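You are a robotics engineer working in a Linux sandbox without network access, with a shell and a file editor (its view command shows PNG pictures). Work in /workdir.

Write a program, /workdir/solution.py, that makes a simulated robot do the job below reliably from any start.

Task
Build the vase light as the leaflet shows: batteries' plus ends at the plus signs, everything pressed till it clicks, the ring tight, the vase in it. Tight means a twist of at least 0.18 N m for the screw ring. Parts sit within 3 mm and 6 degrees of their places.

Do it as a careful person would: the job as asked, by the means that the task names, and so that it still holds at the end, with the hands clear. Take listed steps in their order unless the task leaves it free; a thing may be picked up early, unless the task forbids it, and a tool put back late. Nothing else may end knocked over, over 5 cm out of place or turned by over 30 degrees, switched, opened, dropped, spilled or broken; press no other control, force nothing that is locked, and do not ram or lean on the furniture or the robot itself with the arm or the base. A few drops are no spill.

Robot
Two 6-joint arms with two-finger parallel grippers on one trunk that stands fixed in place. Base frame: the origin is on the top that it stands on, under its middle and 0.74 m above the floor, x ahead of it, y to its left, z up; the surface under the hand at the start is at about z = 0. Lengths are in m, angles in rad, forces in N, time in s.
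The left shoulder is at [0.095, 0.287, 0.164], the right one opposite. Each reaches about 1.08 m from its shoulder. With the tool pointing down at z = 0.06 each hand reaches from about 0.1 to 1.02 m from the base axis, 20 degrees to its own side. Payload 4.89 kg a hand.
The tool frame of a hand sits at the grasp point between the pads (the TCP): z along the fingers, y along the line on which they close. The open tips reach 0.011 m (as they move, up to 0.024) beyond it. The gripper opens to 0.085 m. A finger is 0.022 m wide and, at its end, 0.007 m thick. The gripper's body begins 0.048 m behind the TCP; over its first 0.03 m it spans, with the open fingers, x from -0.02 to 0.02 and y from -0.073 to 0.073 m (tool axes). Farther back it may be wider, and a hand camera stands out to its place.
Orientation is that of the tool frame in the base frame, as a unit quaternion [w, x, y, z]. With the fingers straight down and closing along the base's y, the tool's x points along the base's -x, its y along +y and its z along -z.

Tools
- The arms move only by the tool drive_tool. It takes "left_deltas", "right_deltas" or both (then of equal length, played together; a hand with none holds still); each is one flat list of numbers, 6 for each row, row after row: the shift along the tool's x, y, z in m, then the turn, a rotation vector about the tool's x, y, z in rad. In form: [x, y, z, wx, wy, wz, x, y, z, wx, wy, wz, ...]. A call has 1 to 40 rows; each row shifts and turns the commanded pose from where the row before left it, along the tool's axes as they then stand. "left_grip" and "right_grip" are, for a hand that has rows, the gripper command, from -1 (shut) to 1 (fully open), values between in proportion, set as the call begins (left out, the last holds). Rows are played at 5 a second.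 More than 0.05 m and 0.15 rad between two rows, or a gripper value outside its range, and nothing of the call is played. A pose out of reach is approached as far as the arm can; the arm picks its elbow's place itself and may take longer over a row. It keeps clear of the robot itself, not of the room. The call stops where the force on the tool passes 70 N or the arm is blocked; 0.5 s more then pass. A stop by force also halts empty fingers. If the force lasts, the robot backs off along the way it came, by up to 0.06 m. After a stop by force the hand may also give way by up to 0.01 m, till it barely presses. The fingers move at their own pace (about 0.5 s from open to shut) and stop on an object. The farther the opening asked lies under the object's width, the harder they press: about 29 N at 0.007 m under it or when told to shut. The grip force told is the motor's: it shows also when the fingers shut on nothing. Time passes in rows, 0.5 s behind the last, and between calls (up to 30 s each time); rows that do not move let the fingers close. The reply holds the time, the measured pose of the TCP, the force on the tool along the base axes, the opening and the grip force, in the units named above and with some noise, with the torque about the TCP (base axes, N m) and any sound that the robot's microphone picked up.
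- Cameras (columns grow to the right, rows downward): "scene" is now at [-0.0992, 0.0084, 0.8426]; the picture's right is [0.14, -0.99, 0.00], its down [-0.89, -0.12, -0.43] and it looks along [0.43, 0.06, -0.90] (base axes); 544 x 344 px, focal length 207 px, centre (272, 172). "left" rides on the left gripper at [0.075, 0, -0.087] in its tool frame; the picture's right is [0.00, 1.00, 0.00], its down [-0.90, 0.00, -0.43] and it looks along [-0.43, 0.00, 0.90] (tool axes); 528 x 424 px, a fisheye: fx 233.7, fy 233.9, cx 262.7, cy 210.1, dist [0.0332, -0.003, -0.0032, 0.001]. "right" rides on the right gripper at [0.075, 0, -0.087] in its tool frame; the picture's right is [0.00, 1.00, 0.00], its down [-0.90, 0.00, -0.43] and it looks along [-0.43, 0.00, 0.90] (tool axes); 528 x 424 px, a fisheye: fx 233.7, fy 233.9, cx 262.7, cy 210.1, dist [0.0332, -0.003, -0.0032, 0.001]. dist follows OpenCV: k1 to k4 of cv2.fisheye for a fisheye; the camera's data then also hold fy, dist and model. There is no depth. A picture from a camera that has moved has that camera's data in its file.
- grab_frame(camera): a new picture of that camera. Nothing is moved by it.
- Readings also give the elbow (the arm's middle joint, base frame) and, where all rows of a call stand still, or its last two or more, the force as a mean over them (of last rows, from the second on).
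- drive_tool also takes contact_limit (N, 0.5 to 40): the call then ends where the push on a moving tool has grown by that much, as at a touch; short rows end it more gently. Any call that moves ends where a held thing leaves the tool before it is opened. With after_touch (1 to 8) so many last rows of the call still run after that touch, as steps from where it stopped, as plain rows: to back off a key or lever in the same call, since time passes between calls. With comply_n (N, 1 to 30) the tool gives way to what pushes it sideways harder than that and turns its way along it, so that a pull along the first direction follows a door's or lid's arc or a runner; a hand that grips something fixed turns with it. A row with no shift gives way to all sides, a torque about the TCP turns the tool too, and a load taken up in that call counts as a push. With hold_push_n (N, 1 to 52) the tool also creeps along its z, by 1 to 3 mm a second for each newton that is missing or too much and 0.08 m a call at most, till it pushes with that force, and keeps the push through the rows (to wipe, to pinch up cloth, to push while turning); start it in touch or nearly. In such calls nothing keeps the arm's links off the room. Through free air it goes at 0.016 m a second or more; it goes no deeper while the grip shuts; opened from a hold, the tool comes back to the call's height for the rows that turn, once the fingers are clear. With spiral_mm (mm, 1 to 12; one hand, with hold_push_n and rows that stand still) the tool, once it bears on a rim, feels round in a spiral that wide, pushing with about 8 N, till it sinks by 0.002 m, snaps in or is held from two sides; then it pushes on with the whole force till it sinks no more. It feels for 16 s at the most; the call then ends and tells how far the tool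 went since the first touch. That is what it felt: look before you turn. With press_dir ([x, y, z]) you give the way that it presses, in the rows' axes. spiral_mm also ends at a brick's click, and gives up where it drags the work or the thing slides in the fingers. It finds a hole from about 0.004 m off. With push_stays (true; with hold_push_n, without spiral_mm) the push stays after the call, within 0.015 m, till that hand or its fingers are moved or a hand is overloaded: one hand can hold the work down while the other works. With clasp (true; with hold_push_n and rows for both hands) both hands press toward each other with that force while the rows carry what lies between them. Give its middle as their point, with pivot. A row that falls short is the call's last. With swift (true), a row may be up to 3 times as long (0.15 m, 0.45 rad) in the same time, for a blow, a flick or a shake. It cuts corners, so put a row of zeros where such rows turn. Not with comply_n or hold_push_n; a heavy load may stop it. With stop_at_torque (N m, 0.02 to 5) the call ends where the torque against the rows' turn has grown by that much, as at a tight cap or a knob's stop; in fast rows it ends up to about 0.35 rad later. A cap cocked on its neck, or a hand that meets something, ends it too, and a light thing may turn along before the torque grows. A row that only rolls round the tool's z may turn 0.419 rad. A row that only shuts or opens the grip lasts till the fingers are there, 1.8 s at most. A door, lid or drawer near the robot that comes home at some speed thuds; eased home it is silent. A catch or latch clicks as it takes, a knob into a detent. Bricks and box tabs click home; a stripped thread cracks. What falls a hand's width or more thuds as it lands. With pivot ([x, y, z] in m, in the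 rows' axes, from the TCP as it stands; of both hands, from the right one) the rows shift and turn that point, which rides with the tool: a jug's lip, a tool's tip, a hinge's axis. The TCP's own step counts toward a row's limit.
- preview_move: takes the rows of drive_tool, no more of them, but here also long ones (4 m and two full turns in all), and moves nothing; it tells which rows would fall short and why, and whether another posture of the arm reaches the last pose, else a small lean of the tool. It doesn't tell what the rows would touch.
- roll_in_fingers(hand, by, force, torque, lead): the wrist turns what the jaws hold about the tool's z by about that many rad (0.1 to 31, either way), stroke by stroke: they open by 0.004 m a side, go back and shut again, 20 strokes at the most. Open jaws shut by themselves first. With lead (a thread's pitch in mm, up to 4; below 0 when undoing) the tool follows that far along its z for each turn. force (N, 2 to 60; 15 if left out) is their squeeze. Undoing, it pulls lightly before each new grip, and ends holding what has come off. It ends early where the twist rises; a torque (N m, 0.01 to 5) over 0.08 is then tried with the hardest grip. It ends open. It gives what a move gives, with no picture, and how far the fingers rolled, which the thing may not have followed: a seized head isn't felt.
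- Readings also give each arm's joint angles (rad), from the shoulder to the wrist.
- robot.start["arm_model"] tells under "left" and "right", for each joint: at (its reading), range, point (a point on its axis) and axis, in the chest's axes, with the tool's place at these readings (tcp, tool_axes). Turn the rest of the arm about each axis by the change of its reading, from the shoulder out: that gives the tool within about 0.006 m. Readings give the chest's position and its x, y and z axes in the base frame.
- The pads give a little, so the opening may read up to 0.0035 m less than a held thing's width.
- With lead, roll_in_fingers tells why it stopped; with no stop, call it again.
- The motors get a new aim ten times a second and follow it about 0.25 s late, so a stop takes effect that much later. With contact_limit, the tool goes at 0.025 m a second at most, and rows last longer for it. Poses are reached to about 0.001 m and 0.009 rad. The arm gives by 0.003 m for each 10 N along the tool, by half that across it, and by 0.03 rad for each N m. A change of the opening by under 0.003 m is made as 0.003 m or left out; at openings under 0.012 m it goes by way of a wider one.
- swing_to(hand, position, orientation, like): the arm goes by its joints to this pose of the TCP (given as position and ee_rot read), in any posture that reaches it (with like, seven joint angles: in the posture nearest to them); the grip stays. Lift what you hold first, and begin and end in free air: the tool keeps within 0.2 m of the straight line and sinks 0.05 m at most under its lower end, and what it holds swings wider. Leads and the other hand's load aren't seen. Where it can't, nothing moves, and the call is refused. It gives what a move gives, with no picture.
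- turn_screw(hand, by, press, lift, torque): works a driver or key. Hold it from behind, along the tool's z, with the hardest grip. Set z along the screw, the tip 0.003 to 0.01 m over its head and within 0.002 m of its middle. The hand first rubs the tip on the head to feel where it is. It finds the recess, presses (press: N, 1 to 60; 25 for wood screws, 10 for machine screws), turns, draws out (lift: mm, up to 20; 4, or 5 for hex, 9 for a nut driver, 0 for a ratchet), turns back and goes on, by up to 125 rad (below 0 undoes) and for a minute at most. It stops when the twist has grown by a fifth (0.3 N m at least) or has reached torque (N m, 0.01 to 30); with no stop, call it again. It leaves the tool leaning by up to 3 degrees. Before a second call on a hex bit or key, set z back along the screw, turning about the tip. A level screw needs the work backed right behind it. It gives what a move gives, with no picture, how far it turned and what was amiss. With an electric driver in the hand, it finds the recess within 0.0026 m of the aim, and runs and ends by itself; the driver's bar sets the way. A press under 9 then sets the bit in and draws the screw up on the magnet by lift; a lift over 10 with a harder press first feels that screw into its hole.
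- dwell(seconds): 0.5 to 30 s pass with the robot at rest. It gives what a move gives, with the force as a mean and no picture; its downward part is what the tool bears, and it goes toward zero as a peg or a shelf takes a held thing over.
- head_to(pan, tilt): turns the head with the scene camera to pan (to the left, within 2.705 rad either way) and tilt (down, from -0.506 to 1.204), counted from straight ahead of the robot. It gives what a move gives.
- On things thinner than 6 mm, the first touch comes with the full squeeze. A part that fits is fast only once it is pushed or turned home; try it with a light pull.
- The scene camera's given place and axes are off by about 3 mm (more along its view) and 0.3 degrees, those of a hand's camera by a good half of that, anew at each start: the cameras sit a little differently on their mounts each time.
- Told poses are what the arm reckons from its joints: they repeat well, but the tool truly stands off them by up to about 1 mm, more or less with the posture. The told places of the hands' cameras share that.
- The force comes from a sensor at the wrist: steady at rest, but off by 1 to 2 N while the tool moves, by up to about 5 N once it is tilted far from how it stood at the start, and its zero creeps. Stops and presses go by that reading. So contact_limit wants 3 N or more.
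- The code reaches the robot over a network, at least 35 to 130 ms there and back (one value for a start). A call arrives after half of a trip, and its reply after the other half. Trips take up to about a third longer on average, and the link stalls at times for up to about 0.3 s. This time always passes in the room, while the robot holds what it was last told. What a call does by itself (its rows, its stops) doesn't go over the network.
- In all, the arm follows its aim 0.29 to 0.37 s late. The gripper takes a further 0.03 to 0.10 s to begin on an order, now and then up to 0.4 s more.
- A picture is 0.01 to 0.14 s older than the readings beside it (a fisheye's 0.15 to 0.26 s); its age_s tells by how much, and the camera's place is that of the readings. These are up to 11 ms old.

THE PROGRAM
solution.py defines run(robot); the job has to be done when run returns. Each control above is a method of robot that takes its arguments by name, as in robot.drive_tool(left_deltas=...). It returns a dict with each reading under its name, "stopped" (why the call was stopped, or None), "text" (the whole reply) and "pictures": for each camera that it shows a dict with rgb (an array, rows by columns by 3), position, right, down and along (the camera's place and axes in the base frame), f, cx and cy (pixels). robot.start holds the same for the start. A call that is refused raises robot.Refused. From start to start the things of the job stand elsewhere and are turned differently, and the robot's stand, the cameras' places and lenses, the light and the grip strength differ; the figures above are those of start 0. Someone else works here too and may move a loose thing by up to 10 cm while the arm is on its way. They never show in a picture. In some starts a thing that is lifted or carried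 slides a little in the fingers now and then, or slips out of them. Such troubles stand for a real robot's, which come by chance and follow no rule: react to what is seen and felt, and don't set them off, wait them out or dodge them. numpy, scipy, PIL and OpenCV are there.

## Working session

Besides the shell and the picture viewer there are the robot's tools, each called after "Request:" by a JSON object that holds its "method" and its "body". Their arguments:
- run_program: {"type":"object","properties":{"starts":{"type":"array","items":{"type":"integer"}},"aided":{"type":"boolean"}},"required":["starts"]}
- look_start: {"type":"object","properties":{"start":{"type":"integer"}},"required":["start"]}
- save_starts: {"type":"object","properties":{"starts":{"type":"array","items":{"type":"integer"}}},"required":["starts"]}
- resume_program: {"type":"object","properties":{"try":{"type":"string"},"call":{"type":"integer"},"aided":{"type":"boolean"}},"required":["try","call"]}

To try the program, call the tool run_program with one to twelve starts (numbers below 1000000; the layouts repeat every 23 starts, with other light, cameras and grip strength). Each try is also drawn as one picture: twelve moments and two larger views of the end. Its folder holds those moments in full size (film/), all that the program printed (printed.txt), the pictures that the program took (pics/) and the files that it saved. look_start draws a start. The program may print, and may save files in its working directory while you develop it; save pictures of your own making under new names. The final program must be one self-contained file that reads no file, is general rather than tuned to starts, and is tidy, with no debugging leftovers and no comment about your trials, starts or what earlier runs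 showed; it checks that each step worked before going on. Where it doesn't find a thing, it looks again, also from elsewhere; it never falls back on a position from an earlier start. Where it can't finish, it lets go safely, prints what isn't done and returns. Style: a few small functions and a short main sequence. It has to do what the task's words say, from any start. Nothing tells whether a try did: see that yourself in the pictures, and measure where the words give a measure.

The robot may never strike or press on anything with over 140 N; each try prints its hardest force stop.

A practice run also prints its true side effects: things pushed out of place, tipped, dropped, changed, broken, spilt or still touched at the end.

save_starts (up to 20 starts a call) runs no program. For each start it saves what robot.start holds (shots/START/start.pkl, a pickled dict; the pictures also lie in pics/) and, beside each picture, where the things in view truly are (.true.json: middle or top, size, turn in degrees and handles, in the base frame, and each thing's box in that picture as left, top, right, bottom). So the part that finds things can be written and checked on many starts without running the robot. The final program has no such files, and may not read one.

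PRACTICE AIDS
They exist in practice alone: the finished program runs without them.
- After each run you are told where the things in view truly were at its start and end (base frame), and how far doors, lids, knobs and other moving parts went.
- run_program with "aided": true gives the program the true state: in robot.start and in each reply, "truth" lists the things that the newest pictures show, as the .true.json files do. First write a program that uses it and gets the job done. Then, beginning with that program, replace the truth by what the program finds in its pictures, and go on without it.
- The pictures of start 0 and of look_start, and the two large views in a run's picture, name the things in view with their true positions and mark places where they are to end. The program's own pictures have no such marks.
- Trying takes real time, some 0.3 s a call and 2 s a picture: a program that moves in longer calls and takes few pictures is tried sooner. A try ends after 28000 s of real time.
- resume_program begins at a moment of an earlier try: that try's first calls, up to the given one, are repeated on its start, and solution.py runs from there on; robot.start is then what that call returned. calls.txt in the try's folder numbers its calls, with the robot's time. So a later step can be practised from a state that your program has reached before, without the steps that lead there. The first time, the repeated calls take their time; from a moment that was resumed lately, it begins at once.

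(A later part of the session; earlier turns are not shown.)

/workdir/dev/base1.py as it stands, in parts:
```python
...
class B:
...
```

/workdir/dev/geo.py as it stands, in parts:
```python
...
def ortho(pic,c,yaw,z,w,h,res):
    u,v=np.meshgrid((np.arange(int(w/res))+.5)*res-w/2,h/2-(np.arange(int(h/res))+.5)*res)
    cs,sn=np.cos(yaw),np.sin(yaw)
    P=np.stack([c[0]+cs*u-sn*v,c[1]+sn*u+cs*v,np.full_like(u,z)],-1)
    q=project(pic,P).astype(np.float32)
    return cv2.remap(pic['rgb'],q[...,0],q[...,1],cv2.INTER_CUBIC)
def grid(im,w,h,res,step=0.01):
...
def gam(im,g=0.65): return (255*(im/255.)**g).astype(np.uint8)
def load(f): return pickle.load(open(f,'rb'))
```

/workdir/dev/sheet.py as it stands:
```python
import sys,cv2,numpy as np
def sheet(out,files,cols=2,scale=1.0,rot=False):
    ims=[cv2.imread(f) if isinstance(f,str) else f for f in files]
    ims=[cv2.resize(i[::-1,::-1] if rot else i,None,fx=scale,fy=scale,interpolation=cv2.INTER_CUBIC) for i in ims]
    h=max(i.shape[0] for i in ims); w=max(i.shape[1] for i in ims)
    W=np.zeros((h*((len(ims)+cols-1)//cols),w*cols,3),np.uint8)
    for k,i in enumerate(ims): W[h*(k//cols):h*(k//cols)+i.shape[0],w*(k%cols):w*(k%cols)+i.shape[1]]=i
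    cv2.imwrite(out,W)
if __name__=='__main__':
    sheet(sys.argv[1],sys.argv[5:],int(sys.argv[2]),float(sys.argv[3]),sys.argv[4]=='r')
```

View /workdir/pics/a.png

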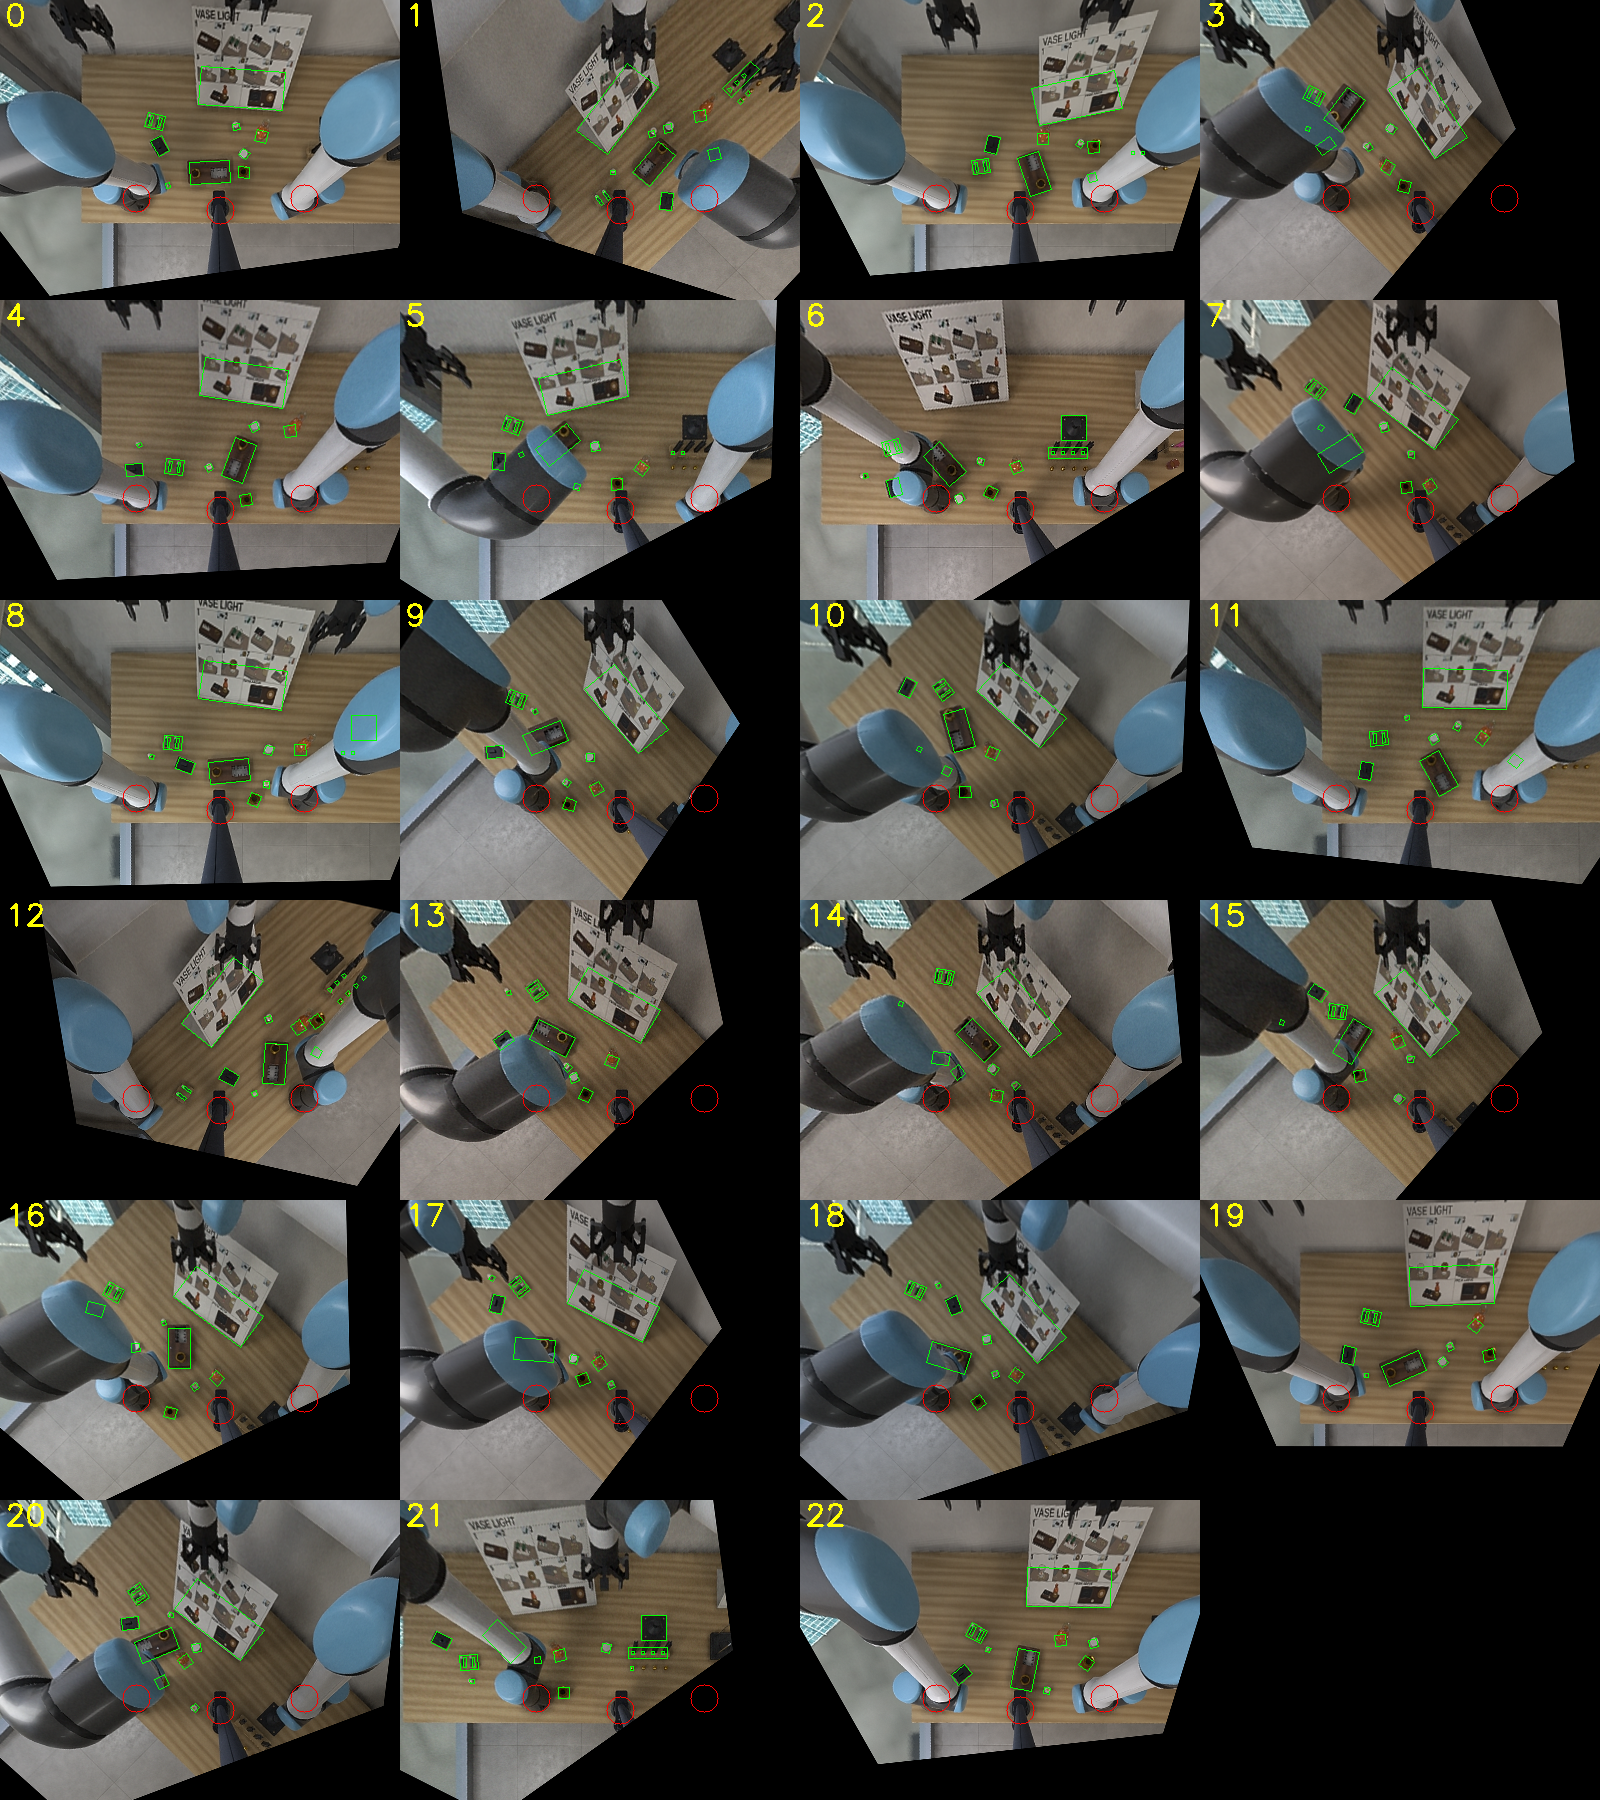

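```bash
cd /workdir; python3 - <<'E'
import pickle,re,collections,numpy as np
D=pickle.load(open('runs/011_start0/prev.pkl','rb'))
c=collections.Counter()
for d in D:
    t=re.sub(r'[-\d.]+','#',d['text']); t=re.sub(r'(#,? )+','# ',t); c[t[:260]]+=1
for k,v in c.most_common(14): print(v,k,'\n')
for s in range(0,60,7):
    m=pickle.load(open(f'shots/{s}/start.pkl','rb')); print(m['arm_model']['left']['point'][0],m['arm_model']['right']['point'][0],m['chest position'],m['left_joint angles'],m['right_joint angles'])
E
python3 -c "import torch" ; python3 -c "import mujoco"; python3 -c "import numba"; python3 -c "import sklearn"; python3 -c "import matplotlib; print(matplotlib.__version__)"; python3 -V; python3 -c "import scipy,cv2,numpy;print(scipy.__version__,cv2.__version__,numpy.__version__)"
```

```text
198 every row is in reach 

67 right hand would fall short: row # (row #: the arm would meet the other arm; short by # m and # rad; no clear posture reaches the last pose from here) 

42 right hand would fall short: row # (row #: the arm would meet the robot's body; short by # m and # rad; no clear posture reaches the last pose from here) 

41 left hand would fall short: row # (row #: the arm would meet the robot's body; short by # m and # rad; no clear posture reaches the last pose from here; it does with the tool turned by [# #] rad about the base axes) 

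38 right hand would fall short: row # (row #: the arm would meet the robot's body; short by # m and # rad; no clear posture reaches the last pose from here; it does with the tool turned by [# #] rad about the base axes) 

37 right hand would fall short: row # (row #: the arm would meet the other arm; short by # m and # rad; no clear posture reaches the last pose from here; it does with the tool turned by [# #] rad about the base axes) 

33 left hand would fall short: row # (row #: the arm would meet the robot's body; short by # m and # rad; no clear posture reaches the last pose from here) 

21 left hand would fall short: row # (row #: the arm would meet the other arm; short by # m and # rad; no clear posture reaches the last pose from here; it does with the tool turned by [# #] rad about the base axes) 

7 right hand would fall short: row # (row #: the arm can't take that pose from this posture; short by # m and # rad; no clear posture reaches the last pose from here; it does with the tool turned by [# #] rad about the base axes) 

5 left hand would fall short: row # (row #: the arm can't take that pose from this posture; short by # m and # rad; no clear posture reaches the last pose from here; it does with the tool turned by [# #] rad about the base axes) 

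5 right hand would fall short: row # (row #: the arm would meet the robot's body; short by # m and # rad; another posture of the arm reaches the last pose) 

4 left hand would fall short: row # (row #: the arm would meet the robot's body; short by # m and # rad; another posture of the arm reaches the last pose) 

2 left hand would fall short: row # (row #: the arm would meet the other arm; short by # m and # rad; no clear posture reaches the last pose from here) 

[0.06, 0.42, 0.0] [0.06, -0.42, 0.0] [0.0001, -0.0, 0.1641] [-0.26, -0.157, 0.0, 1.845, 1.688, 1.571, -0.26] [0.363, 0.209, 0.0, 1.384, 1.592, 1.571, 0.365]
[0.06, 0.42, 0.0] [0.06, -0.42, 0.0] [-0.0001, 0.0, 0.1639] [-0.733, -0.415, 0.0, 2.091, 1.677, 1.571, -0.733] [0.618, 0.264, 0.0, 1.367, 1.63, 1.571, 0.618]
[0.06, 0.42, 0.0] [0.06, -0.42, 0.0] [0.0, -0.0, 0.1641] [-0.543, -0.312, 0.0, 2.046, 1.733, 1.571, -0.543] [0.653, 0.312, 0.0, 1.395, 1.709, 1.569, 0.653]
[0.06, 0.42, 0.0] [0.06, -0.42, 0.0] [0.0001, 0.0001, 0.1638] [-1.267, 0.126, 0.0, 1.576, 1.7, 1.571, -1.267] [0.747, 0.185, 0.0, 1.543, 1.728, 1.571, 0.749]
[0.06, 0.42, 0.0] [0.06, -0.42, 0.0] [0.0, 0.0, 0.164] [-1.311, -0.209, 0.0, 1.991, 1.78, 1.571, -1.311] [0.691, 0.105, 0.0, 1.506, 1.611, 1.571, 0.691]
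[0.06, 0.42, 0.0] [0.06, -0.42, 0.0] [-0.0001, -0.0002, 0.1639] [0.63, 0.291, 0.0, 1.445, 1.737, 1.571, 0.63] [-0.833, -0.51, 0.0, 2.185, 1.674, 1.571, -0.834]
[0.06, 0.42, 0.0] [0.06, -0.42, 0.0] [-0.0, -0.0001, 0.164] [-0.176, 0.11, 0.0, 1.702, 1.81, 1.571, -0.176] [0.251, 0.084, 0.0, 1.511, 1.595, 1.571, 0.25]
[0.06, 0.42, 0.0] [0.06, -0.42, 0.0] [-0.0002, -0.0001, 0.1639] [-0.766, -0.321, 0.0, 1.819, 1.497, 1.571, -0.768] [0.689, 0.349, 0.0, 1.236, 1.585, 1.571, 0.689]
[0.06, 0.42, 0.0] [0.06, -0.42, 0.0] [-0.0001, -0.0, 0.1638] [-1.66, -0.271, 0.0, 2.047, 1.777, 1.569, -1.66] [0.756, 0.192, 0.0, 1.524, 1.716, 1.571, 0.756]
Python 3.13.15
1.16.1 4.12.0 2.3.5Traceback (most recent call last):
  File "<string>", line 1, in <module>
    import torch
ModuleNotFoundError: No module named 'torch'
Traceback (most recent call last):
  File "<string>", line 1, in <module>
    import numba
ModuleNotFoundError: No module named 'numba'
Traceback (most recent call last):
  File "<string>", line 1, in <module>
    import sklearn
ModuleNotFoundError: No module named 'sklearn'
Traceback (most recent call last):
  File "<string>", line 1, in <module>
    import matplotlib; print(matplotlib.__version__)
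    ^^^^^^^^^^^^^^^^^
ModuleNotFoundError: No module named 'matplotlib'
```

```bash
cd /workdir; cat > dev/kin.py <<'E'
import numpy as np
from scipy.spatial.transform import Rotation
SIDE = {"left": 1, "right": -1}
FLIP = np.diag([-1.0, 1.0, -1.0])
UP = np.array([0.0, 0.0, 1.0])
UPPER_ARM, FOREARM, WRIST_STEP, WRIST_ASIDE, HAND_LENGTH = 0.425, 0.392, 0.1, 0.134, 0.242
def shoulder(hand): return np.array([0.06, 0.42 * SIDE[hand], 0.164])
def turn(axes, angles): return Rotation.from_euler(axes, angles).as_matrix()
def joints_at(hand, p, R):
    side = SIDE[hand]
    w = p - HAND_LENGTH * R[..., 2] - shoulder(hand)
    with np.errstate(invalid="ignore"):
        out = np.sqrt(w[..., 0] ** 2 + w[..., 1] ** 2 - WRIST_ASIDE ** 2)
        heading = np.arctan2(w[..., 1], w[..., 0]) + side * np.arctan2(WRIST_ASIDE, np.nan_to_num(out))
        heading = (heading + np.pi) % (2*np.pi) - np.pi
        pitch, tilt, roll = Rotation.from_matrix(turn("z", -heading) @ R @ FLIP).as_euler("YXZ").T
        a, b = out - WRIST_STEP * np.cos(pitch), w[..., 2] + WRIST_STEP * np.sin(pitch)
        elbow = np.arccos((a * a + b * b - UPPER_ARM ** 2 - FOREARM ** 2) / (2 * UPPER_ARM * FOREARM))
    lift = np.arctan2(a, b) - np.arctan2(FOREARM * np.sin(elbow), UPPER_ARM + FOREARM * np.cos(elbow))
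    return np.stack([heading, lift, elbow, pitch, tilt, roll], -1)
def from_reading(hand,a):
    s=SIDE[hand]; return np.array([-s*a[0],a[1],a[3],a[1]+a[3]-a[4],s*(a[5]-np.pi/2),s*a[6]])
def links(hand,q):
    heading, lift, elbow, pitch = (q[:, i, None] for i in range(4))
    ahead = np.hstack([np.cos(heading), np.sin(heading), 0*heading]); inward = SIDE[hand]*np.cross(ahead, UP)
    slope=lambda a: ahead*np.sin(a)+UP*np.cos(a)
    R = turn("z", q[:,0]) @ turn("YXZ", q[:, 3:]) @ FLIP
    s = shoulder(hand)+0*ahead; e = s+UPPER_ARM*slope(lift); w1 = e+FOREARM*slope(lift+elbow)
    w2 = w1+WRIST_ASIDE*inward; w3 = w2+WRIST_STEP*slope(pitch+np.pi/2); p = w3+HAND_LENGTH*R[...,2]
    T=lambda *v: p+R@np.array(v,float)
    caps=dict(base=(s*[1,1,0],s*[1,1,0]+0.1*UP,0.075),sh=(s-0.1*UP,s+0.02*UP,0.06),hous=(s+.038*inward,s+.158*inward,.06),upper=(s+.138*inward,e+.138*inward,.05),
      elbow=(e+.027*inward,e+.147*inward,.055),fore=(e+.007*inward,w1+.007*inward,.038),w1=(w1-.033*inward,w2-.007*inward,.04),
      w2=(w2-.1*(w3-w2),w3+.1*(w3-w2),.04),w3=(T(0,0,-.262),T(0,0,-.10),.04),cam=(T(.075,-.01,-.1),T(.075,.01,-.1),.025),
      kn=(T(0,-.055,-.06),T(0,.055,-.06),.02),f1=(T(0,-.055,-.06),T(0,-.047,0),.012),f2=(T(0,.055,-.06),T(0,.047,0),.012))
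    return p,R,caps
def segd(A,B):
    t=np.linspace(0,1,25)[:,None,None]; P=A[0]+t*(A[1]-A[0]); d=B[1]-B[0]
    u=np.clip(((P-B[0])*d).sum(-1)/(d*d).sum(-1),0,1)[...,None]
    return np.linalg.norm(P-B[0]-u*d,axis=-1).min(0)-A[2]-B[2]
E
cat > dev/chk1.py <<'E'
import sys; sys.path.insert(0,'dev')
from kin import *; import pickle,re,collections
for s in range(0,60,9):
    m=pickle.load(open(f'shots/{s}/start.pkl','rb'))
    for h in SIDE:
        q=from_reading(h,m[h+'_joint angles']); p,R,_=links(h,q[None]); print(np.round(p[0]-m[h+'_position'],4),np.round(joints_at(h,p[0],R[0])-q,4),end=' ')
    print()
D=pickle.load(open('runs/011_start0/prev.pkl','rb'))
V=lambda *a:np.array([a],float)
post=dict(pbase=(V(0,0,0),V(0,0,.03),.05),pbr=(V(-.1,0,.085),V(.05,0,.085),.035),pole=(V(0,0,.1),V(-.06,0,.35),.02),pole2=(V(-.06,0,.35),V(-.1,0,.84),.02))
okmin=collections.defaultdict(list); fails=[]
for d in D:
    h=d['h'];o='left' if h=='right' else 'right'; p,R=d['cmd']; P=[];RR=[]
    for r in np.reshape(d['rows'],(-1,6)):
        p=p+R@r[:3];R=R@Rotation.from_rotvec(r[3:]).as_matrix();P.append(p);RR.append(R)
    q=joints_at(h,np.array(P),np.array(RR)); m=re.search(r'\(row (\d+): ([^;]*); short by ([\d.]+) m',d['text']); n=int(m[1])-1 if m else len(q)
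    bad=np.isnan(q).any(1); q2=np.nan_to_num(q); _,_,C=links(h,q2); _,_,O=links(o,from_reading(o,d['q'][o])[None])
    G={}
    for k in C:
        if k in('base','sh'): continue
        for k2 in O: G['o:'+k+'-'+k2]=segd(C[k],O[k2])
        for k2 in post: G['p:'+k+'-'+k2]=segd(C[k],post[k2])
        if k in('w1','w2','w3','cam','kn','f1','f2'):
            for k2 in('base','sh','hous','upper'): G['s:'+k+'-'+k2]=segd(C[k],C[k2])
        if k in('cam','kn'): G['s:'+k+'-fore']=segd(C[k],C['fore'])
    if n>0:
        if bad[:n].any(): print('nan in ok rows',d['text'][:80])
        for k,v in G.items(): okmin[k].append(v[:n].min())
    if m:
        k=min(G,key=lambda k:G[k][n]); fails.append((m[2][-12:],k,round(G[k][n]*1000),round(G[k][n-1]*1000),bad[n],q[n].round(2),P[n].round(3)))
print({k:round(min(v)*1000) for k,v in okmin.items() if min(v)<0.03})
by=collections.defaultdict(list)
for f in fails: by[f[0],f[1]].append(f[2])
for k,v in sorted(by.items()): print(k,sorted(v))
for f in fails:
    if f[2]>45: print(f)
E
python3 dev/chk1.py
```

```text
[0.0003 0.0002 0.    ] [ 0.  0. -0.  0.  0. -0.] [-0.0001 -0.0001 -0.0006] [-0.  0.  0.  0.  0.  0.] 
[ 0.0004 -0.0002  0.0002] [-0. -0.  0. -0.  0.  0.] [-0.0004  0.      0.0003] [ 0. -0.  0.  0.  0. -0.] 
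[ 0.0003 -0.0004  0.0003] [-0.  0.  0.  0.  0.  0.] [-0.0001 -0.0003 -0.0002] [0. 0. 0. 0. 0. 0.] 
[ 0.0001 -0.0002  0.0003] [ 0. -0.  0.  0.  0. -0.] [-0.      0.0002 -0.0001] [ 0. -0. -0.  0.  0. -0.] 
[0.0006 0.0004 0.0003] [ 0.  0. -0.  0.  0. -0.] [-0.     -0.0002 -0.0006] [ 0. -0.  0.  0.  0. -0.] 
[0.0003 0.0003 0.0001] [ 0.  0.  0.  0.  0. -0.] [ 0.0002 -0.0006  0.0007] [ 0. -0.  0.  0.  0. -0.] 
[0.0004 0.0002 0.0009] [-0. -0. -0.  0.  0.  0.] [ 0.0002 -0.0005 -0.0004] [ 0.  0. -0. -0.  0. -0.] 
nan in ok rows left hand would fall short: row 38 (row 38: the arm can't take that pose from th
nan in ok rows left hand would fall short: row 29, 30, 31, 32, 35 (row 29: the arm can't take t
nan in ok rows left hand would fall short: row 32, 33, 34, 35, 36, 37, 38 (row 32: the arm can'
nan in ok rows right hand would fall short: row 31, 32, 33, 34, 35, 36, 37, 38 (row 31: the arm
nan in ok rows right hand would fall short: row 20, 21, 22, 23, 24, 25, 26, 27, 28, 29, 30, 31,
nan in ok rows right hand would fall short: row 35, 38 (row 35: the arm can't take that pose fr
{'p:upper-pole': -46, 'p:upper-pole2': -40, 'p:elbow-pole': -52, 'p:elbow-pole2': -50, 'o:fore-f2': 29, 'p:fore-pole': 29, 'p:fore-pole2': 29, 'o:w1-elbow': 28, 'o:w1-fore': 28, 'o:w1-f2': 6, 'p:w1-pole': 6, 'p:w1-pole2': -6, 'o:w2-hous': 21, 'o:w2-upper': -4, 'o:w2-elbow': 8, 'o:w2-fore': 6, 'o:w2-w1': 12, 'o:w2-w2': -7, 'o:w2-w3': -9, 'o:w2-cam': -20, 'o:w2-kn': -1, 'o:w2-f1': 6, 'o:w2-f2': 0, 'p:w2-pole': -4, 'p:w2-pole2': -17, 'o:w3-base': 27, 'o:w3-sh': 26, 'o:w3-hous': 7, 'o:w3-upper': -1, 'o:w3-elbow': 14, 'o:w3-fore': 3, 'o:w3-w1': 16, 'o:w3-w2': -2, 'o:w3-w3': -3, 'o:w3-cam': -17, 'o:w3-kn': -9, 'o:w3-f1': 6, 'o:w3-f2': -1, 'p:w3-pbr': -2, 'p:w3-pole': 3, 'p:w3-pole2': -7, 'o:cam-base': 7, 'o:cam-sh':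 -2, 'o:cam-hous': -5, 'o:cam-upper': -9, 'o:cam-fore': 9, 'o:cam-w1': 9, 'o:cam-w2': 0, 'o:cam-w3': 11, 'o:cam-cam': 7, 'o:cam-kn': 29, 'o:cam-f1': 10, 'o:cam-f2': -20, 'p:cam-pbr': -12, 'p:cam-pole': -20, 'p:cam-pole2': -14, 's:cam-hous': 11, 's:cam-upper': 25, 's:cam-fore': -1, 'o:kn-base': 3, 'o:kn-sh': 10, 'o:kn-hous': 4, 'o:kn-upper': 15, 'o:kn-w3': -26, 'o:kn-cam': -22, 'o:kn-kn': -13, 'o:kn-f1': -25, 'o:kn-f2': 2, 'p:kn-pbase': 11, 'p:kn-pbr': -45, 'p:kn-pole': -1, 'p:kn-pole2': 0, 's:kn-hous': 16, 'o:f1-base': 24, 'o:f1-sh': 18, 'o:f1-hous': 19, 'o:f1-upper': 2, 'o:f1-w3': -18, 'o:f1-cam': -14, 'o:f1-kn': -6, 'o:f1-f1': -17, 'o:f1-f2': 2, 'p:f1-pbase': -3, 'p:f1-pbr': -46, 'p:f1-pole': 4, 'p:f1-pole2': 6, 's:f1-hous': 16, 's:f1-upper': 29, 'o:f2-base': 11, 'o:f2-sh': 22, 'o:f2-hous': 8, 'o:f2-upper': 2, 'o:f2-w3': -14, 'o:f2-cam': 22, 'o:f2-kn': -8, 'o:f2-f1': 0, 'p:f2-pbase': 0, 'p:f2-pbr': -37, 'p:f2-pole': -2, 'p:f2-pole2': 24, 's:f2-sh': 21, 's:f2-hous': 19}
('he other arm', 'o:cam-base') [2]
('he other arm', 'o:cam-f2') [-8]
('he other arm', 'o:cam-hous') [-17, -15, -11, -11, -10, -9, -1, -1, 6, 8, 8, 9, 15]
('he other arm', 'o:cam-sh') [-8, 7, 14]
('he other arm', 'o:cam-upper') [-20, -15, -12]
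('he other arm', 'o:f1-hous') [10]
('he other arm', 'o:f1-upper') [-5]
('he other arm', 'o:f2-base') [7, 8, 9, 11]
('he other arm', 'o:f2-hous') [-5, 5, 6]
('he other arm', 'o:f2-sh') [16]
('he other arm', 'o:f2-upper') [-4, 14]
('he other arm', 'o:kn-base') [7, 14, 16, 17, 19]
('he other arm', 'o:kn-cam') [-27]
('he other arm', 'o:kn-hous') [-10, -1, 1, 3, 5, 6, 8, 10, 10, 11]
('he other arm', 'o:kn-kn') [-19]
('he other arm', 'o:kn-sh') [13, 15]
('he other arm', 'o:kn-upper') [2]
('he other arm', 'o:kn-w3') [-36, -32, -22]
('he other arm', 'o:w1-elbow') [25]
('he other arm', 'o:w2-cam') [-30, -26, -23]
('he other arm', 'o:w2-elbow') [11, 13, 14, 14, 16, 17, 17]
('he other arm', 'o:w2-f2') [-6, -2, 3, 4]
('he other arm', 'o:w2-fore') [5, 5]
('he other arm', 'o:w2-kn') [-6, -3]
('he other arm', 'o:w2-upper') [-13, -10, -6, -3]
('he other arm', 'o:w2-w2') [-21, -18, -8, -1]
('he other arm', 'o:w3-cam') [-32, -27, -23, -23, -22, -10, -1]
('he other arm', 'o:w3-elbow') [11, 12, 14, 15, 16, 17, 18, 18, 18, 19, 19, 20]
('he other arm', 'o:w3-fore') [-13, 13]
('he other arm', 'o:w3-hous') [-5, -5, 6, 15]
('he other arm', 'o:w3-kn') [-22, -13, -11, -11, -10, -9, -8, -5, -5, -4, -4, -3, 0]
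('he other arm', 'o:w3-sh') [23, 24]
('he other arm', 'o:w3-upper') [-2]
('he other arm', 'o:w3-w2') [-2, 3, 8]
("robot's body", 'o:cam-sh') [-2, 6]
("robot's body", 'o:kn-base') [-4, 5, 9]
("robot's body", 'p:cam-pole') [-31, -25, -24, -20, -18, -18, -18, -18, -14, -14, -14, -12, -11, -11, -10, -8, -8, -7, -6, -6]
("robot's body", 'p:cam-pole2') [-19, -14, -14]
("robot's body", 'p:elbow-pole') [-52, -52, -48, -38, -35, -33, -25, 6]
("robot's body", 'p:elbow-pole2') [-15, -15, -14, -13, -5, 0]
("robot's body", 'p:f1-pbr') [-46, -40, -40, -38, -36, -26, -13, -12, -3, -2]
("robot's body", 'p:f1-pole') [-7]
("robot's body", 'p:f2-pbr') [-38, -37, -32, -31, -25, -21, -21, -10, -9, -3]
("robot's body", 'p:f2-pole') [-7, -3]
("robot's body", 'p:kn-pbr') [-50, -20, -18, -14, -5, -5, -4, -4]
("robot's body", 'p:kn-pole') [-10, -8, -8, -5, -5, -4, -3, -3, 1, 1]
("robot's body", 'p:kn-pole2') [-14]
("robot's body", 'p:w2-pole') [-14, -8, -7, -7, -6, 1, 6, 10, 12]
("robot's body", 'p:w2-pole2') [-13, 3]
("robot's body", 'p:w3-pole') [2, 9]
("robot's body", 's:cam-hous') [1, 6, 7, 8, 10, 12, 12, 12, 13, 13, 14, 14, 15, 16, 17, 18, 21]
("robot's body", 's:f1-hous') [-4, 5, 12, 12, 15, 16, 17, 18, 18, 19, 19, 19, 20, 20, 20, 22, 22, 30]
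("robot's body", 's:f2-hous') [15, 19, 26]
("robot's body", 's:f2-sh') [19]
("robot's body", 's:kn-hous') [8, 18, 19, 20, 21, 21, 23, 25, 26, 26, 27, 27, 27, 28, 29, 29, 31]
("robot's body", 's:w1-sh') [27, 29, 29, 29, 31, 32, 32, 35, 37, 38]
('this posture', 's:cam-fore') [-1, 25, 28, 29, 30, 33, 36, 47, 54, 64]
('this posture', 's:kn-fore') [50, 50]
('this posture', 's:kn-fore', 50, 49, np.True_, array([ 1.07,   nan,   nan,  0.  ,  0.  , -2.64]), array([0.172, 0.358, 0.35 ]))
('this posture', 's:cam-fore', 64, 114, np.True_, array([ 0.76,   nan,   nan, -0.34,  0.01, -0.17]), array([0.206, 0.385, 0.311]))
('this posture', 's:cam-fore', 47, 46, np.True_, array([ 0.34,   nan,   nan, -0.13, -0.07, -0.45]), array([0.139, 0.292, 0.326]))
('this posture', 's:cam-fore', 54, 110, np.True_, array([-1.02,   nan,   nan,  0.  ,  0.  ,  1.77]), array([ 0.17 , -0.353,  0.337]))
('this posture', 's:kn-fore', 50, 50, np.True_, array([-0.02,   nan,   nan,  0.  ,  0.  ,  2.29]), array([ 0.063, -0.291,  0.346]))
```

```bash
cd /workdir; cat > dev/chk2.py <<'E'
import sys; sys.path.insert(0,'dev')
from kin import *; import pickle,re,collections,cv2
D=pickle.load(open('runs/011_start0/prev.pkl','rb'))
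# free-space map in the plane y=0: cells swept by links in rows that passed
X,Z=np.meshgrid(np.arange(-.3,.25,.004),np.arange(.9,0,-.004)); Pts=np.stack([X,0*X,Z],-1).reshape(-1,3)
def pd(C):
    out=np.full(len(Pts),9.)
    for i in range(len(C[0])):
        a,b=C[0][i],C[1][i]
        if min(abs(a[1]),abs(b[1]))>0.15 and a[1]*b[1]>0: continue
        d=b-a;u=np.clip((Pts-a)@d/(d@d),0,1); out=np.minimum(out,np.linalg.norm(Pts-a-u[:,None]*d,axis=1)-C[2])
    return out
free={'hand':np.full(len(Pts),9.),'arm':np.full(len(Pts),9.)}; F=[]
for d in D:
    h=d['h']; p,R=d['cmd']; P=[];RR=[]
    for r in np.reshape(d['rows'],(-1,6)):
        p=p+R@r[:3];R=R@Rotation.from_rotvec(r[3:]).as_matrix();P.append(p);RR.append(R)
    q=joints_at(h,np.array(P),np.array(RR)); m=re.search(r'\(row (\d+): ([^;]*); short by ([\d.]+) m',d['text']); n=int(m[1])-1 if m else len(q)
    qq=q[max(0,n-12):n][::-2]; qq=qq[~np.isnan(qq).any(1)]
    if len(qq)==0: continue
    _,_,C=links(h,qq)
    for k in C:
        g='arm' if k in('upper','elbow','fore','hous','base','sh') else 'hand'
        free[g]=np.minimum(free[g],pd(C[k]))
ims=[]
for g in free:
    f=free[g].reshape(X.shape); im=cv2.applyColorMap(np.clip(f*3000+60,0,255).astype(np.uint8),cv2.COLORMAP_JET); im=cv2.resize(im,None,fx=4,fy=4,interpolation=0)
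    for x in np.arange(-.3,.25,.05):
        for z in np.arange(0,.9,.05): cv2.circle(im,(int((x+.3)*1000),int((.9-z)*1000)),2 if abs(x)>1e-6 else 4,(255,255,255),-1)
    ims.append(im)
cv2.imwrite('pics/a.png',np.hstack(ims))
E
python3 dev/chk2.py; python3 dev/sheet.py pics/b.png 3 1 n runs/011_start0/post?.png
```

```text
(no output)
```

View /workdir/pics/a.png

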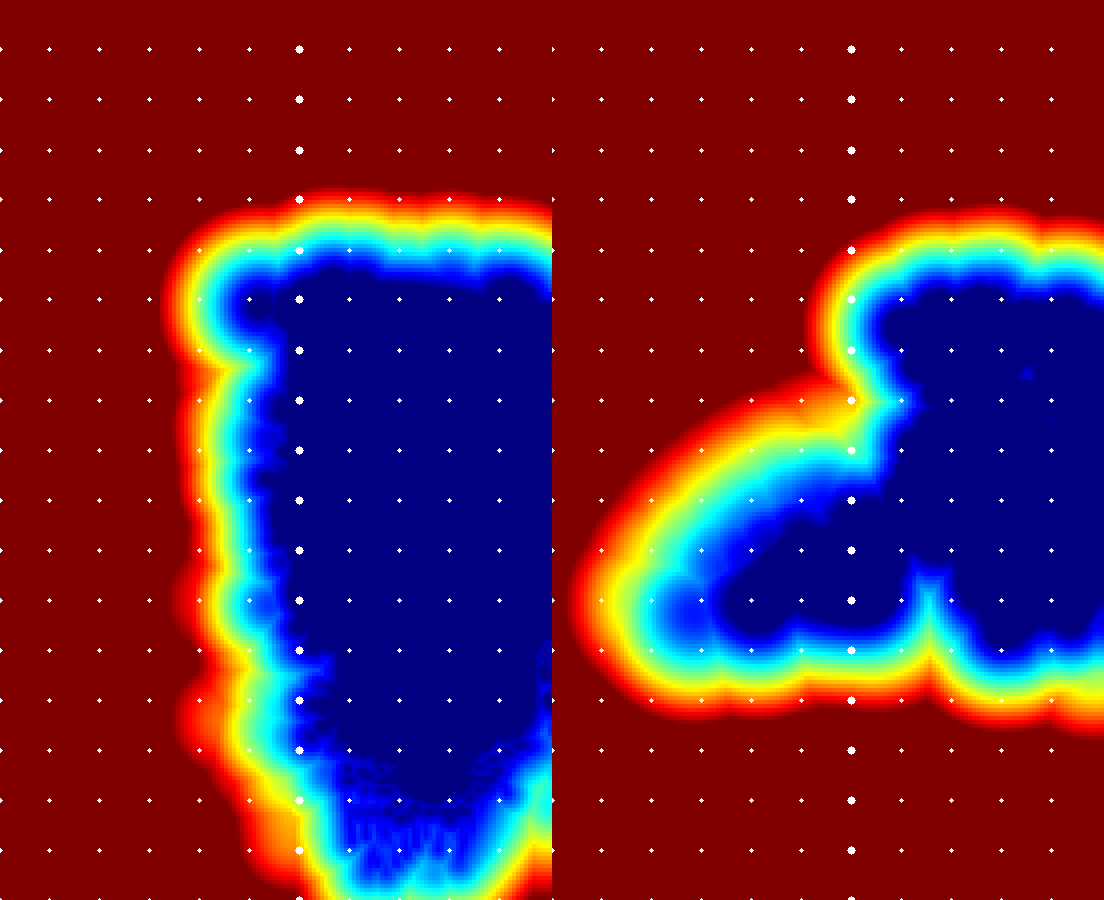

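View /workdir/pics/b.png

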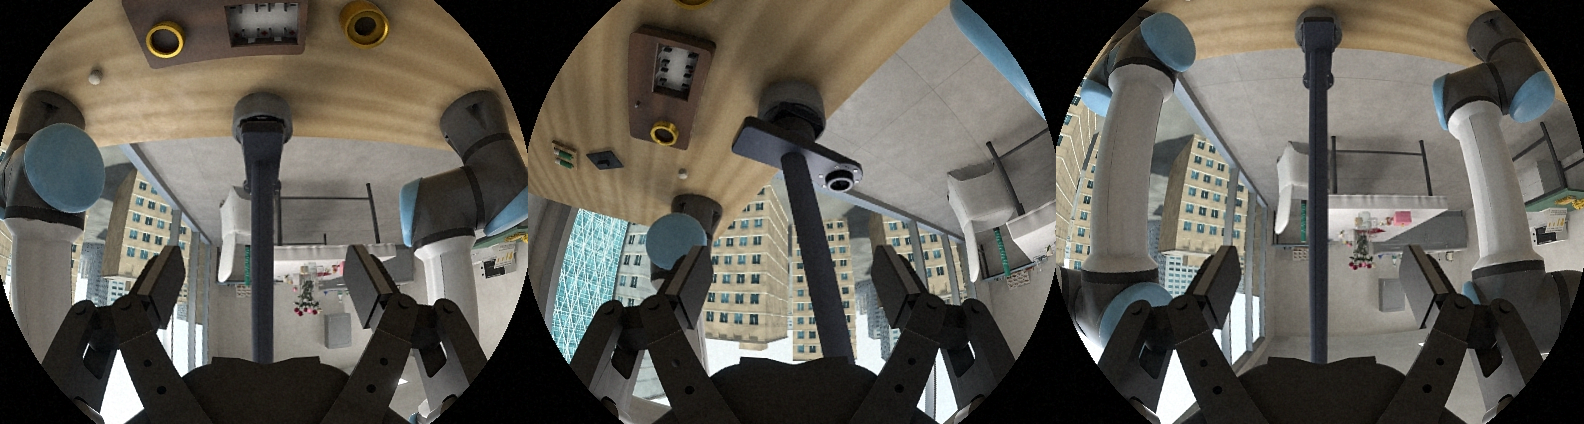

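```bash
cd /workdir; cat > dev/t.py <<'E'
import sys; sys.path.insert(0,'dev')
from geo import *; from sheet import sheet
ims=[]
for z in (0.09,0.11,0.13):
  for k in range(3):
    d=load(f'runs/011_start0/post{k}.pkl'); ims.append(grid(gam(ortho(d['pic'],[0,0],0,z,0.3,0.2,0.0006)),0.3,0.2,0.0006,0.02)[:,:,::-1])
sheet('pics/a.png',ims,3)
E
python3 dev/t.py
```

```text
(no output)
```

View /workdir/pics/a.png

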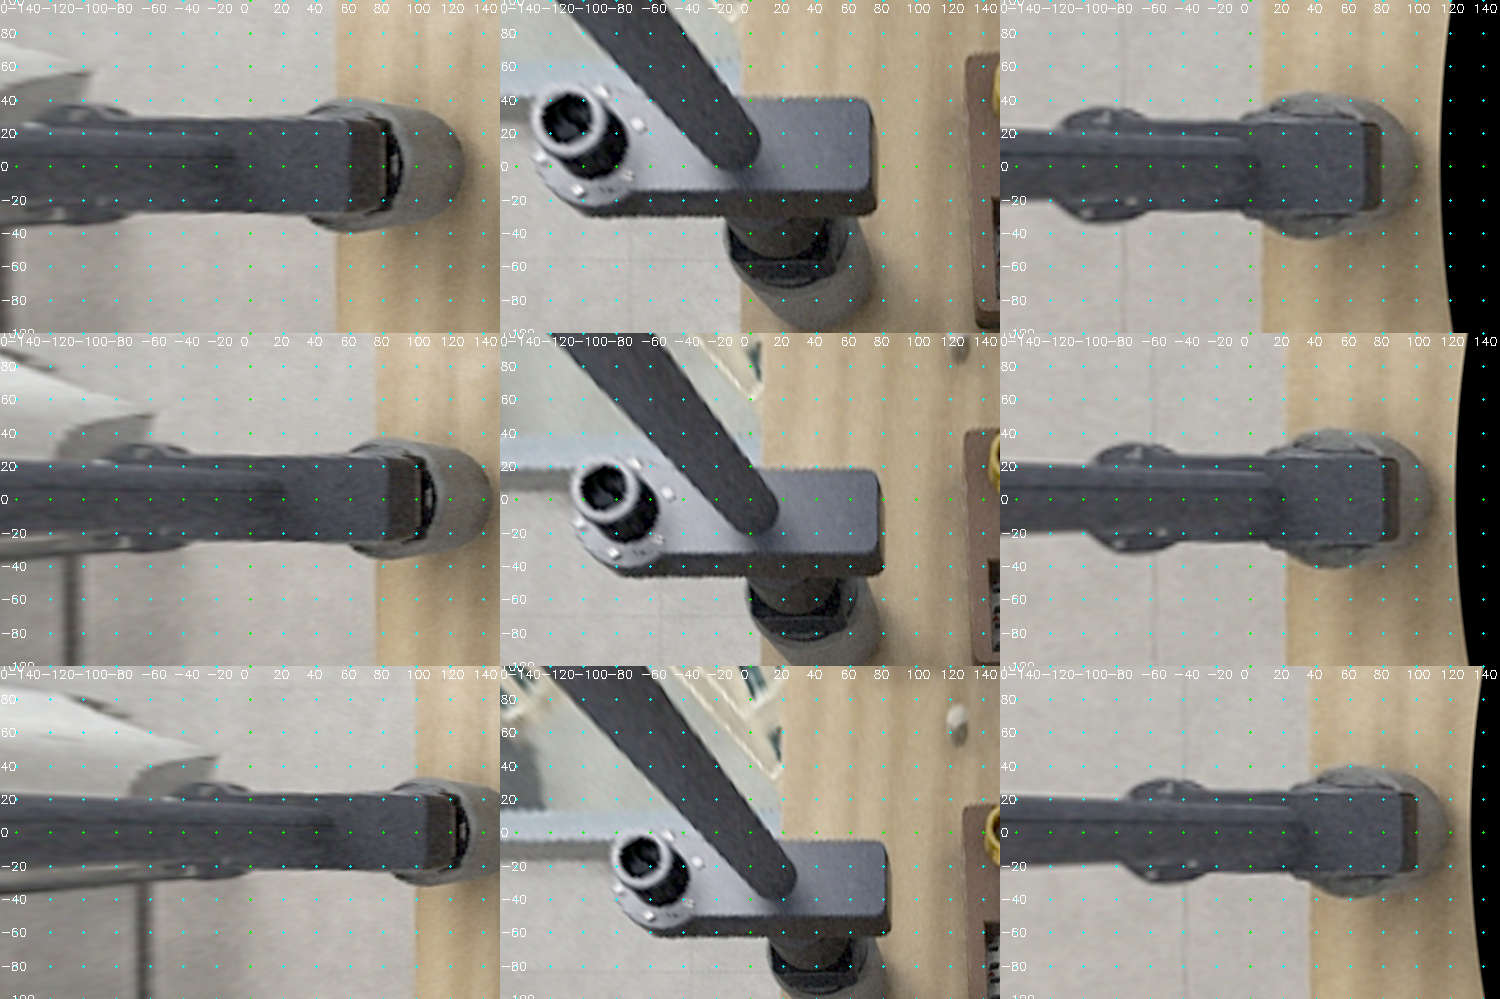

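```bash
cd /workdir; ls runs/005_start0 runs/007_start0 runs/008_start0 runs/010_start0 | tr '\n' ' '; python3 dev/sheet.py pics/a.png 4 0.9 n runs/005_start0/{puck,cap,ring}_top.png runs/007_start0/{cover,bat,vase,knob}_top.png runs/005_start0/{puck,cap,ring}_held.png runs/007_start0/{cover,bat,vase,knob}_held.png runs/008_start0/{b1,r}_over.png
```

```text
runs/005_start0: calls.txt cap_held.pkl cap_held.png cap_obl.pkl cap_obl.png cap_side.pkl cap_side.png cap_side2.pkl cap_side2.png cap_top.pkl cap_top.png cap_under.pkl cap_under.png film film.png knob_held.pkl knob_held.png knob_obl.pkl knob_obl.png knob_side.pkl knob_side.png knob_side2.pkl knob_side2.png knob_top.pkl knob_top.png knob_under.pkl knob_under.png pics pl0.pkl pl0.png pl1.pkl pl1.png pl2.pkl pl2.png pl3.pkl pl3.png pl4.pkl pl4.png pl5.pkl pl5.png pl6.pkl pl6.png pl7.pkl pl7.png pl8.pkl pl8.png pl9.pkl pl9.png printed.txt puck_held.pkl puck_held.png puck_obl.pkl puck_obl.png puck_side.pkl puck_side.png puck_side2.pkl puck_side2.png puck_top.pkl puck_top.png puck_under.pkl puck_under.png ring_held.pkl ring_held.png ring_obl.pkl ring_obl.png ring_side.pkl ring_side.png ring_side2.pkl ring_side2.png ring_top.pkl ring_top.png ring_under.pkl ring_under.png solution.py  runs/007_start0: bat_held.pkl bat_held.png bat_obl.pkl bat_obl.png bat_side.pkl bat_side.png bat_side2.pkl bat_side2.png bat_top.pkl bat_top.png bat_under.pkl bat_under.png calls.txt cap_held.pkl cap_held.png cap_obl.pkl cap_obl.png cap_side.pkl cap_side.png cap_side2.pkl cap_side2.png cap_top.pkl cap_top.png cap_under.pkl cap_under.png cover_held.pkl cover_held.png cover_obl.pkl cover_obl.png cover_side.pkl cover_side.png cover_side2.pkl cover_side2.png cover_top.pkl cover_top.png cover_under.pkl cover_under.png film film.png fing0.pkl fing0.png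 fing20.pkl fing20.png fing30.pkl fing30.png fing41.pkl fing41.png fing56.pkl fing56.png fing70.pkl fing70.png fing85.pkl fing85.png knob_held.pkl knob_held.png knob_obl.pkl knob_obl.png knob_side.pkl knob_side.png knob_side2.pkl knob_side2.png knob_top.pkl knob_top.png knob_under.pkl knob_under.png pics printed.txt solution.py vase_held.pkl vase_held.png vase_obl.pkl vase_obl.png vase_side.pkl vase_side.png vase_side2.pkl vase_side2.png vase_top.pkl vase_top.png vase_under.pkl vase_under.png  runs/008_start0: b0_done.pkl b0_done.png b0_in.pkl b0_in.png b0_over.pkl b0_over.png b1_done.pkl b1_done.png b1_in.pkl b1_in.png b1_over.pkl b1_over.png c_done.pkl c_done.png c_in.pkl c_in.png c_over.pkl c_over.png calls.txt d_done.pkl d_done.png d_in.pkl d_in.png d_over.pkl d_over.png film film.png p_done.pkl p_done.png p_in.pkl p_in.png p_over.pkl p_over.png pics printed.txt r_0.pkl r_0.png r_1.pkl r_1.png r_2.pkl r_2.png r_on.pkl r_on.png r_over.pkl r_over.png solution.py  runs/010_start0: a.pkl a.png a0.pkl a0.png a1.pkl a1.png a2.pkl a2.png calls.txt film film.png k_done.pkl k_done.png k_in.pkl k_in.png k_over.pkl k_over.png pics printed.txt solution.py tight.pkl tight.png tight2.pkl tight2.png v_done.pkl v_done.png v_in.pkl v_in.png v_over.pkl v_over.png 
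```

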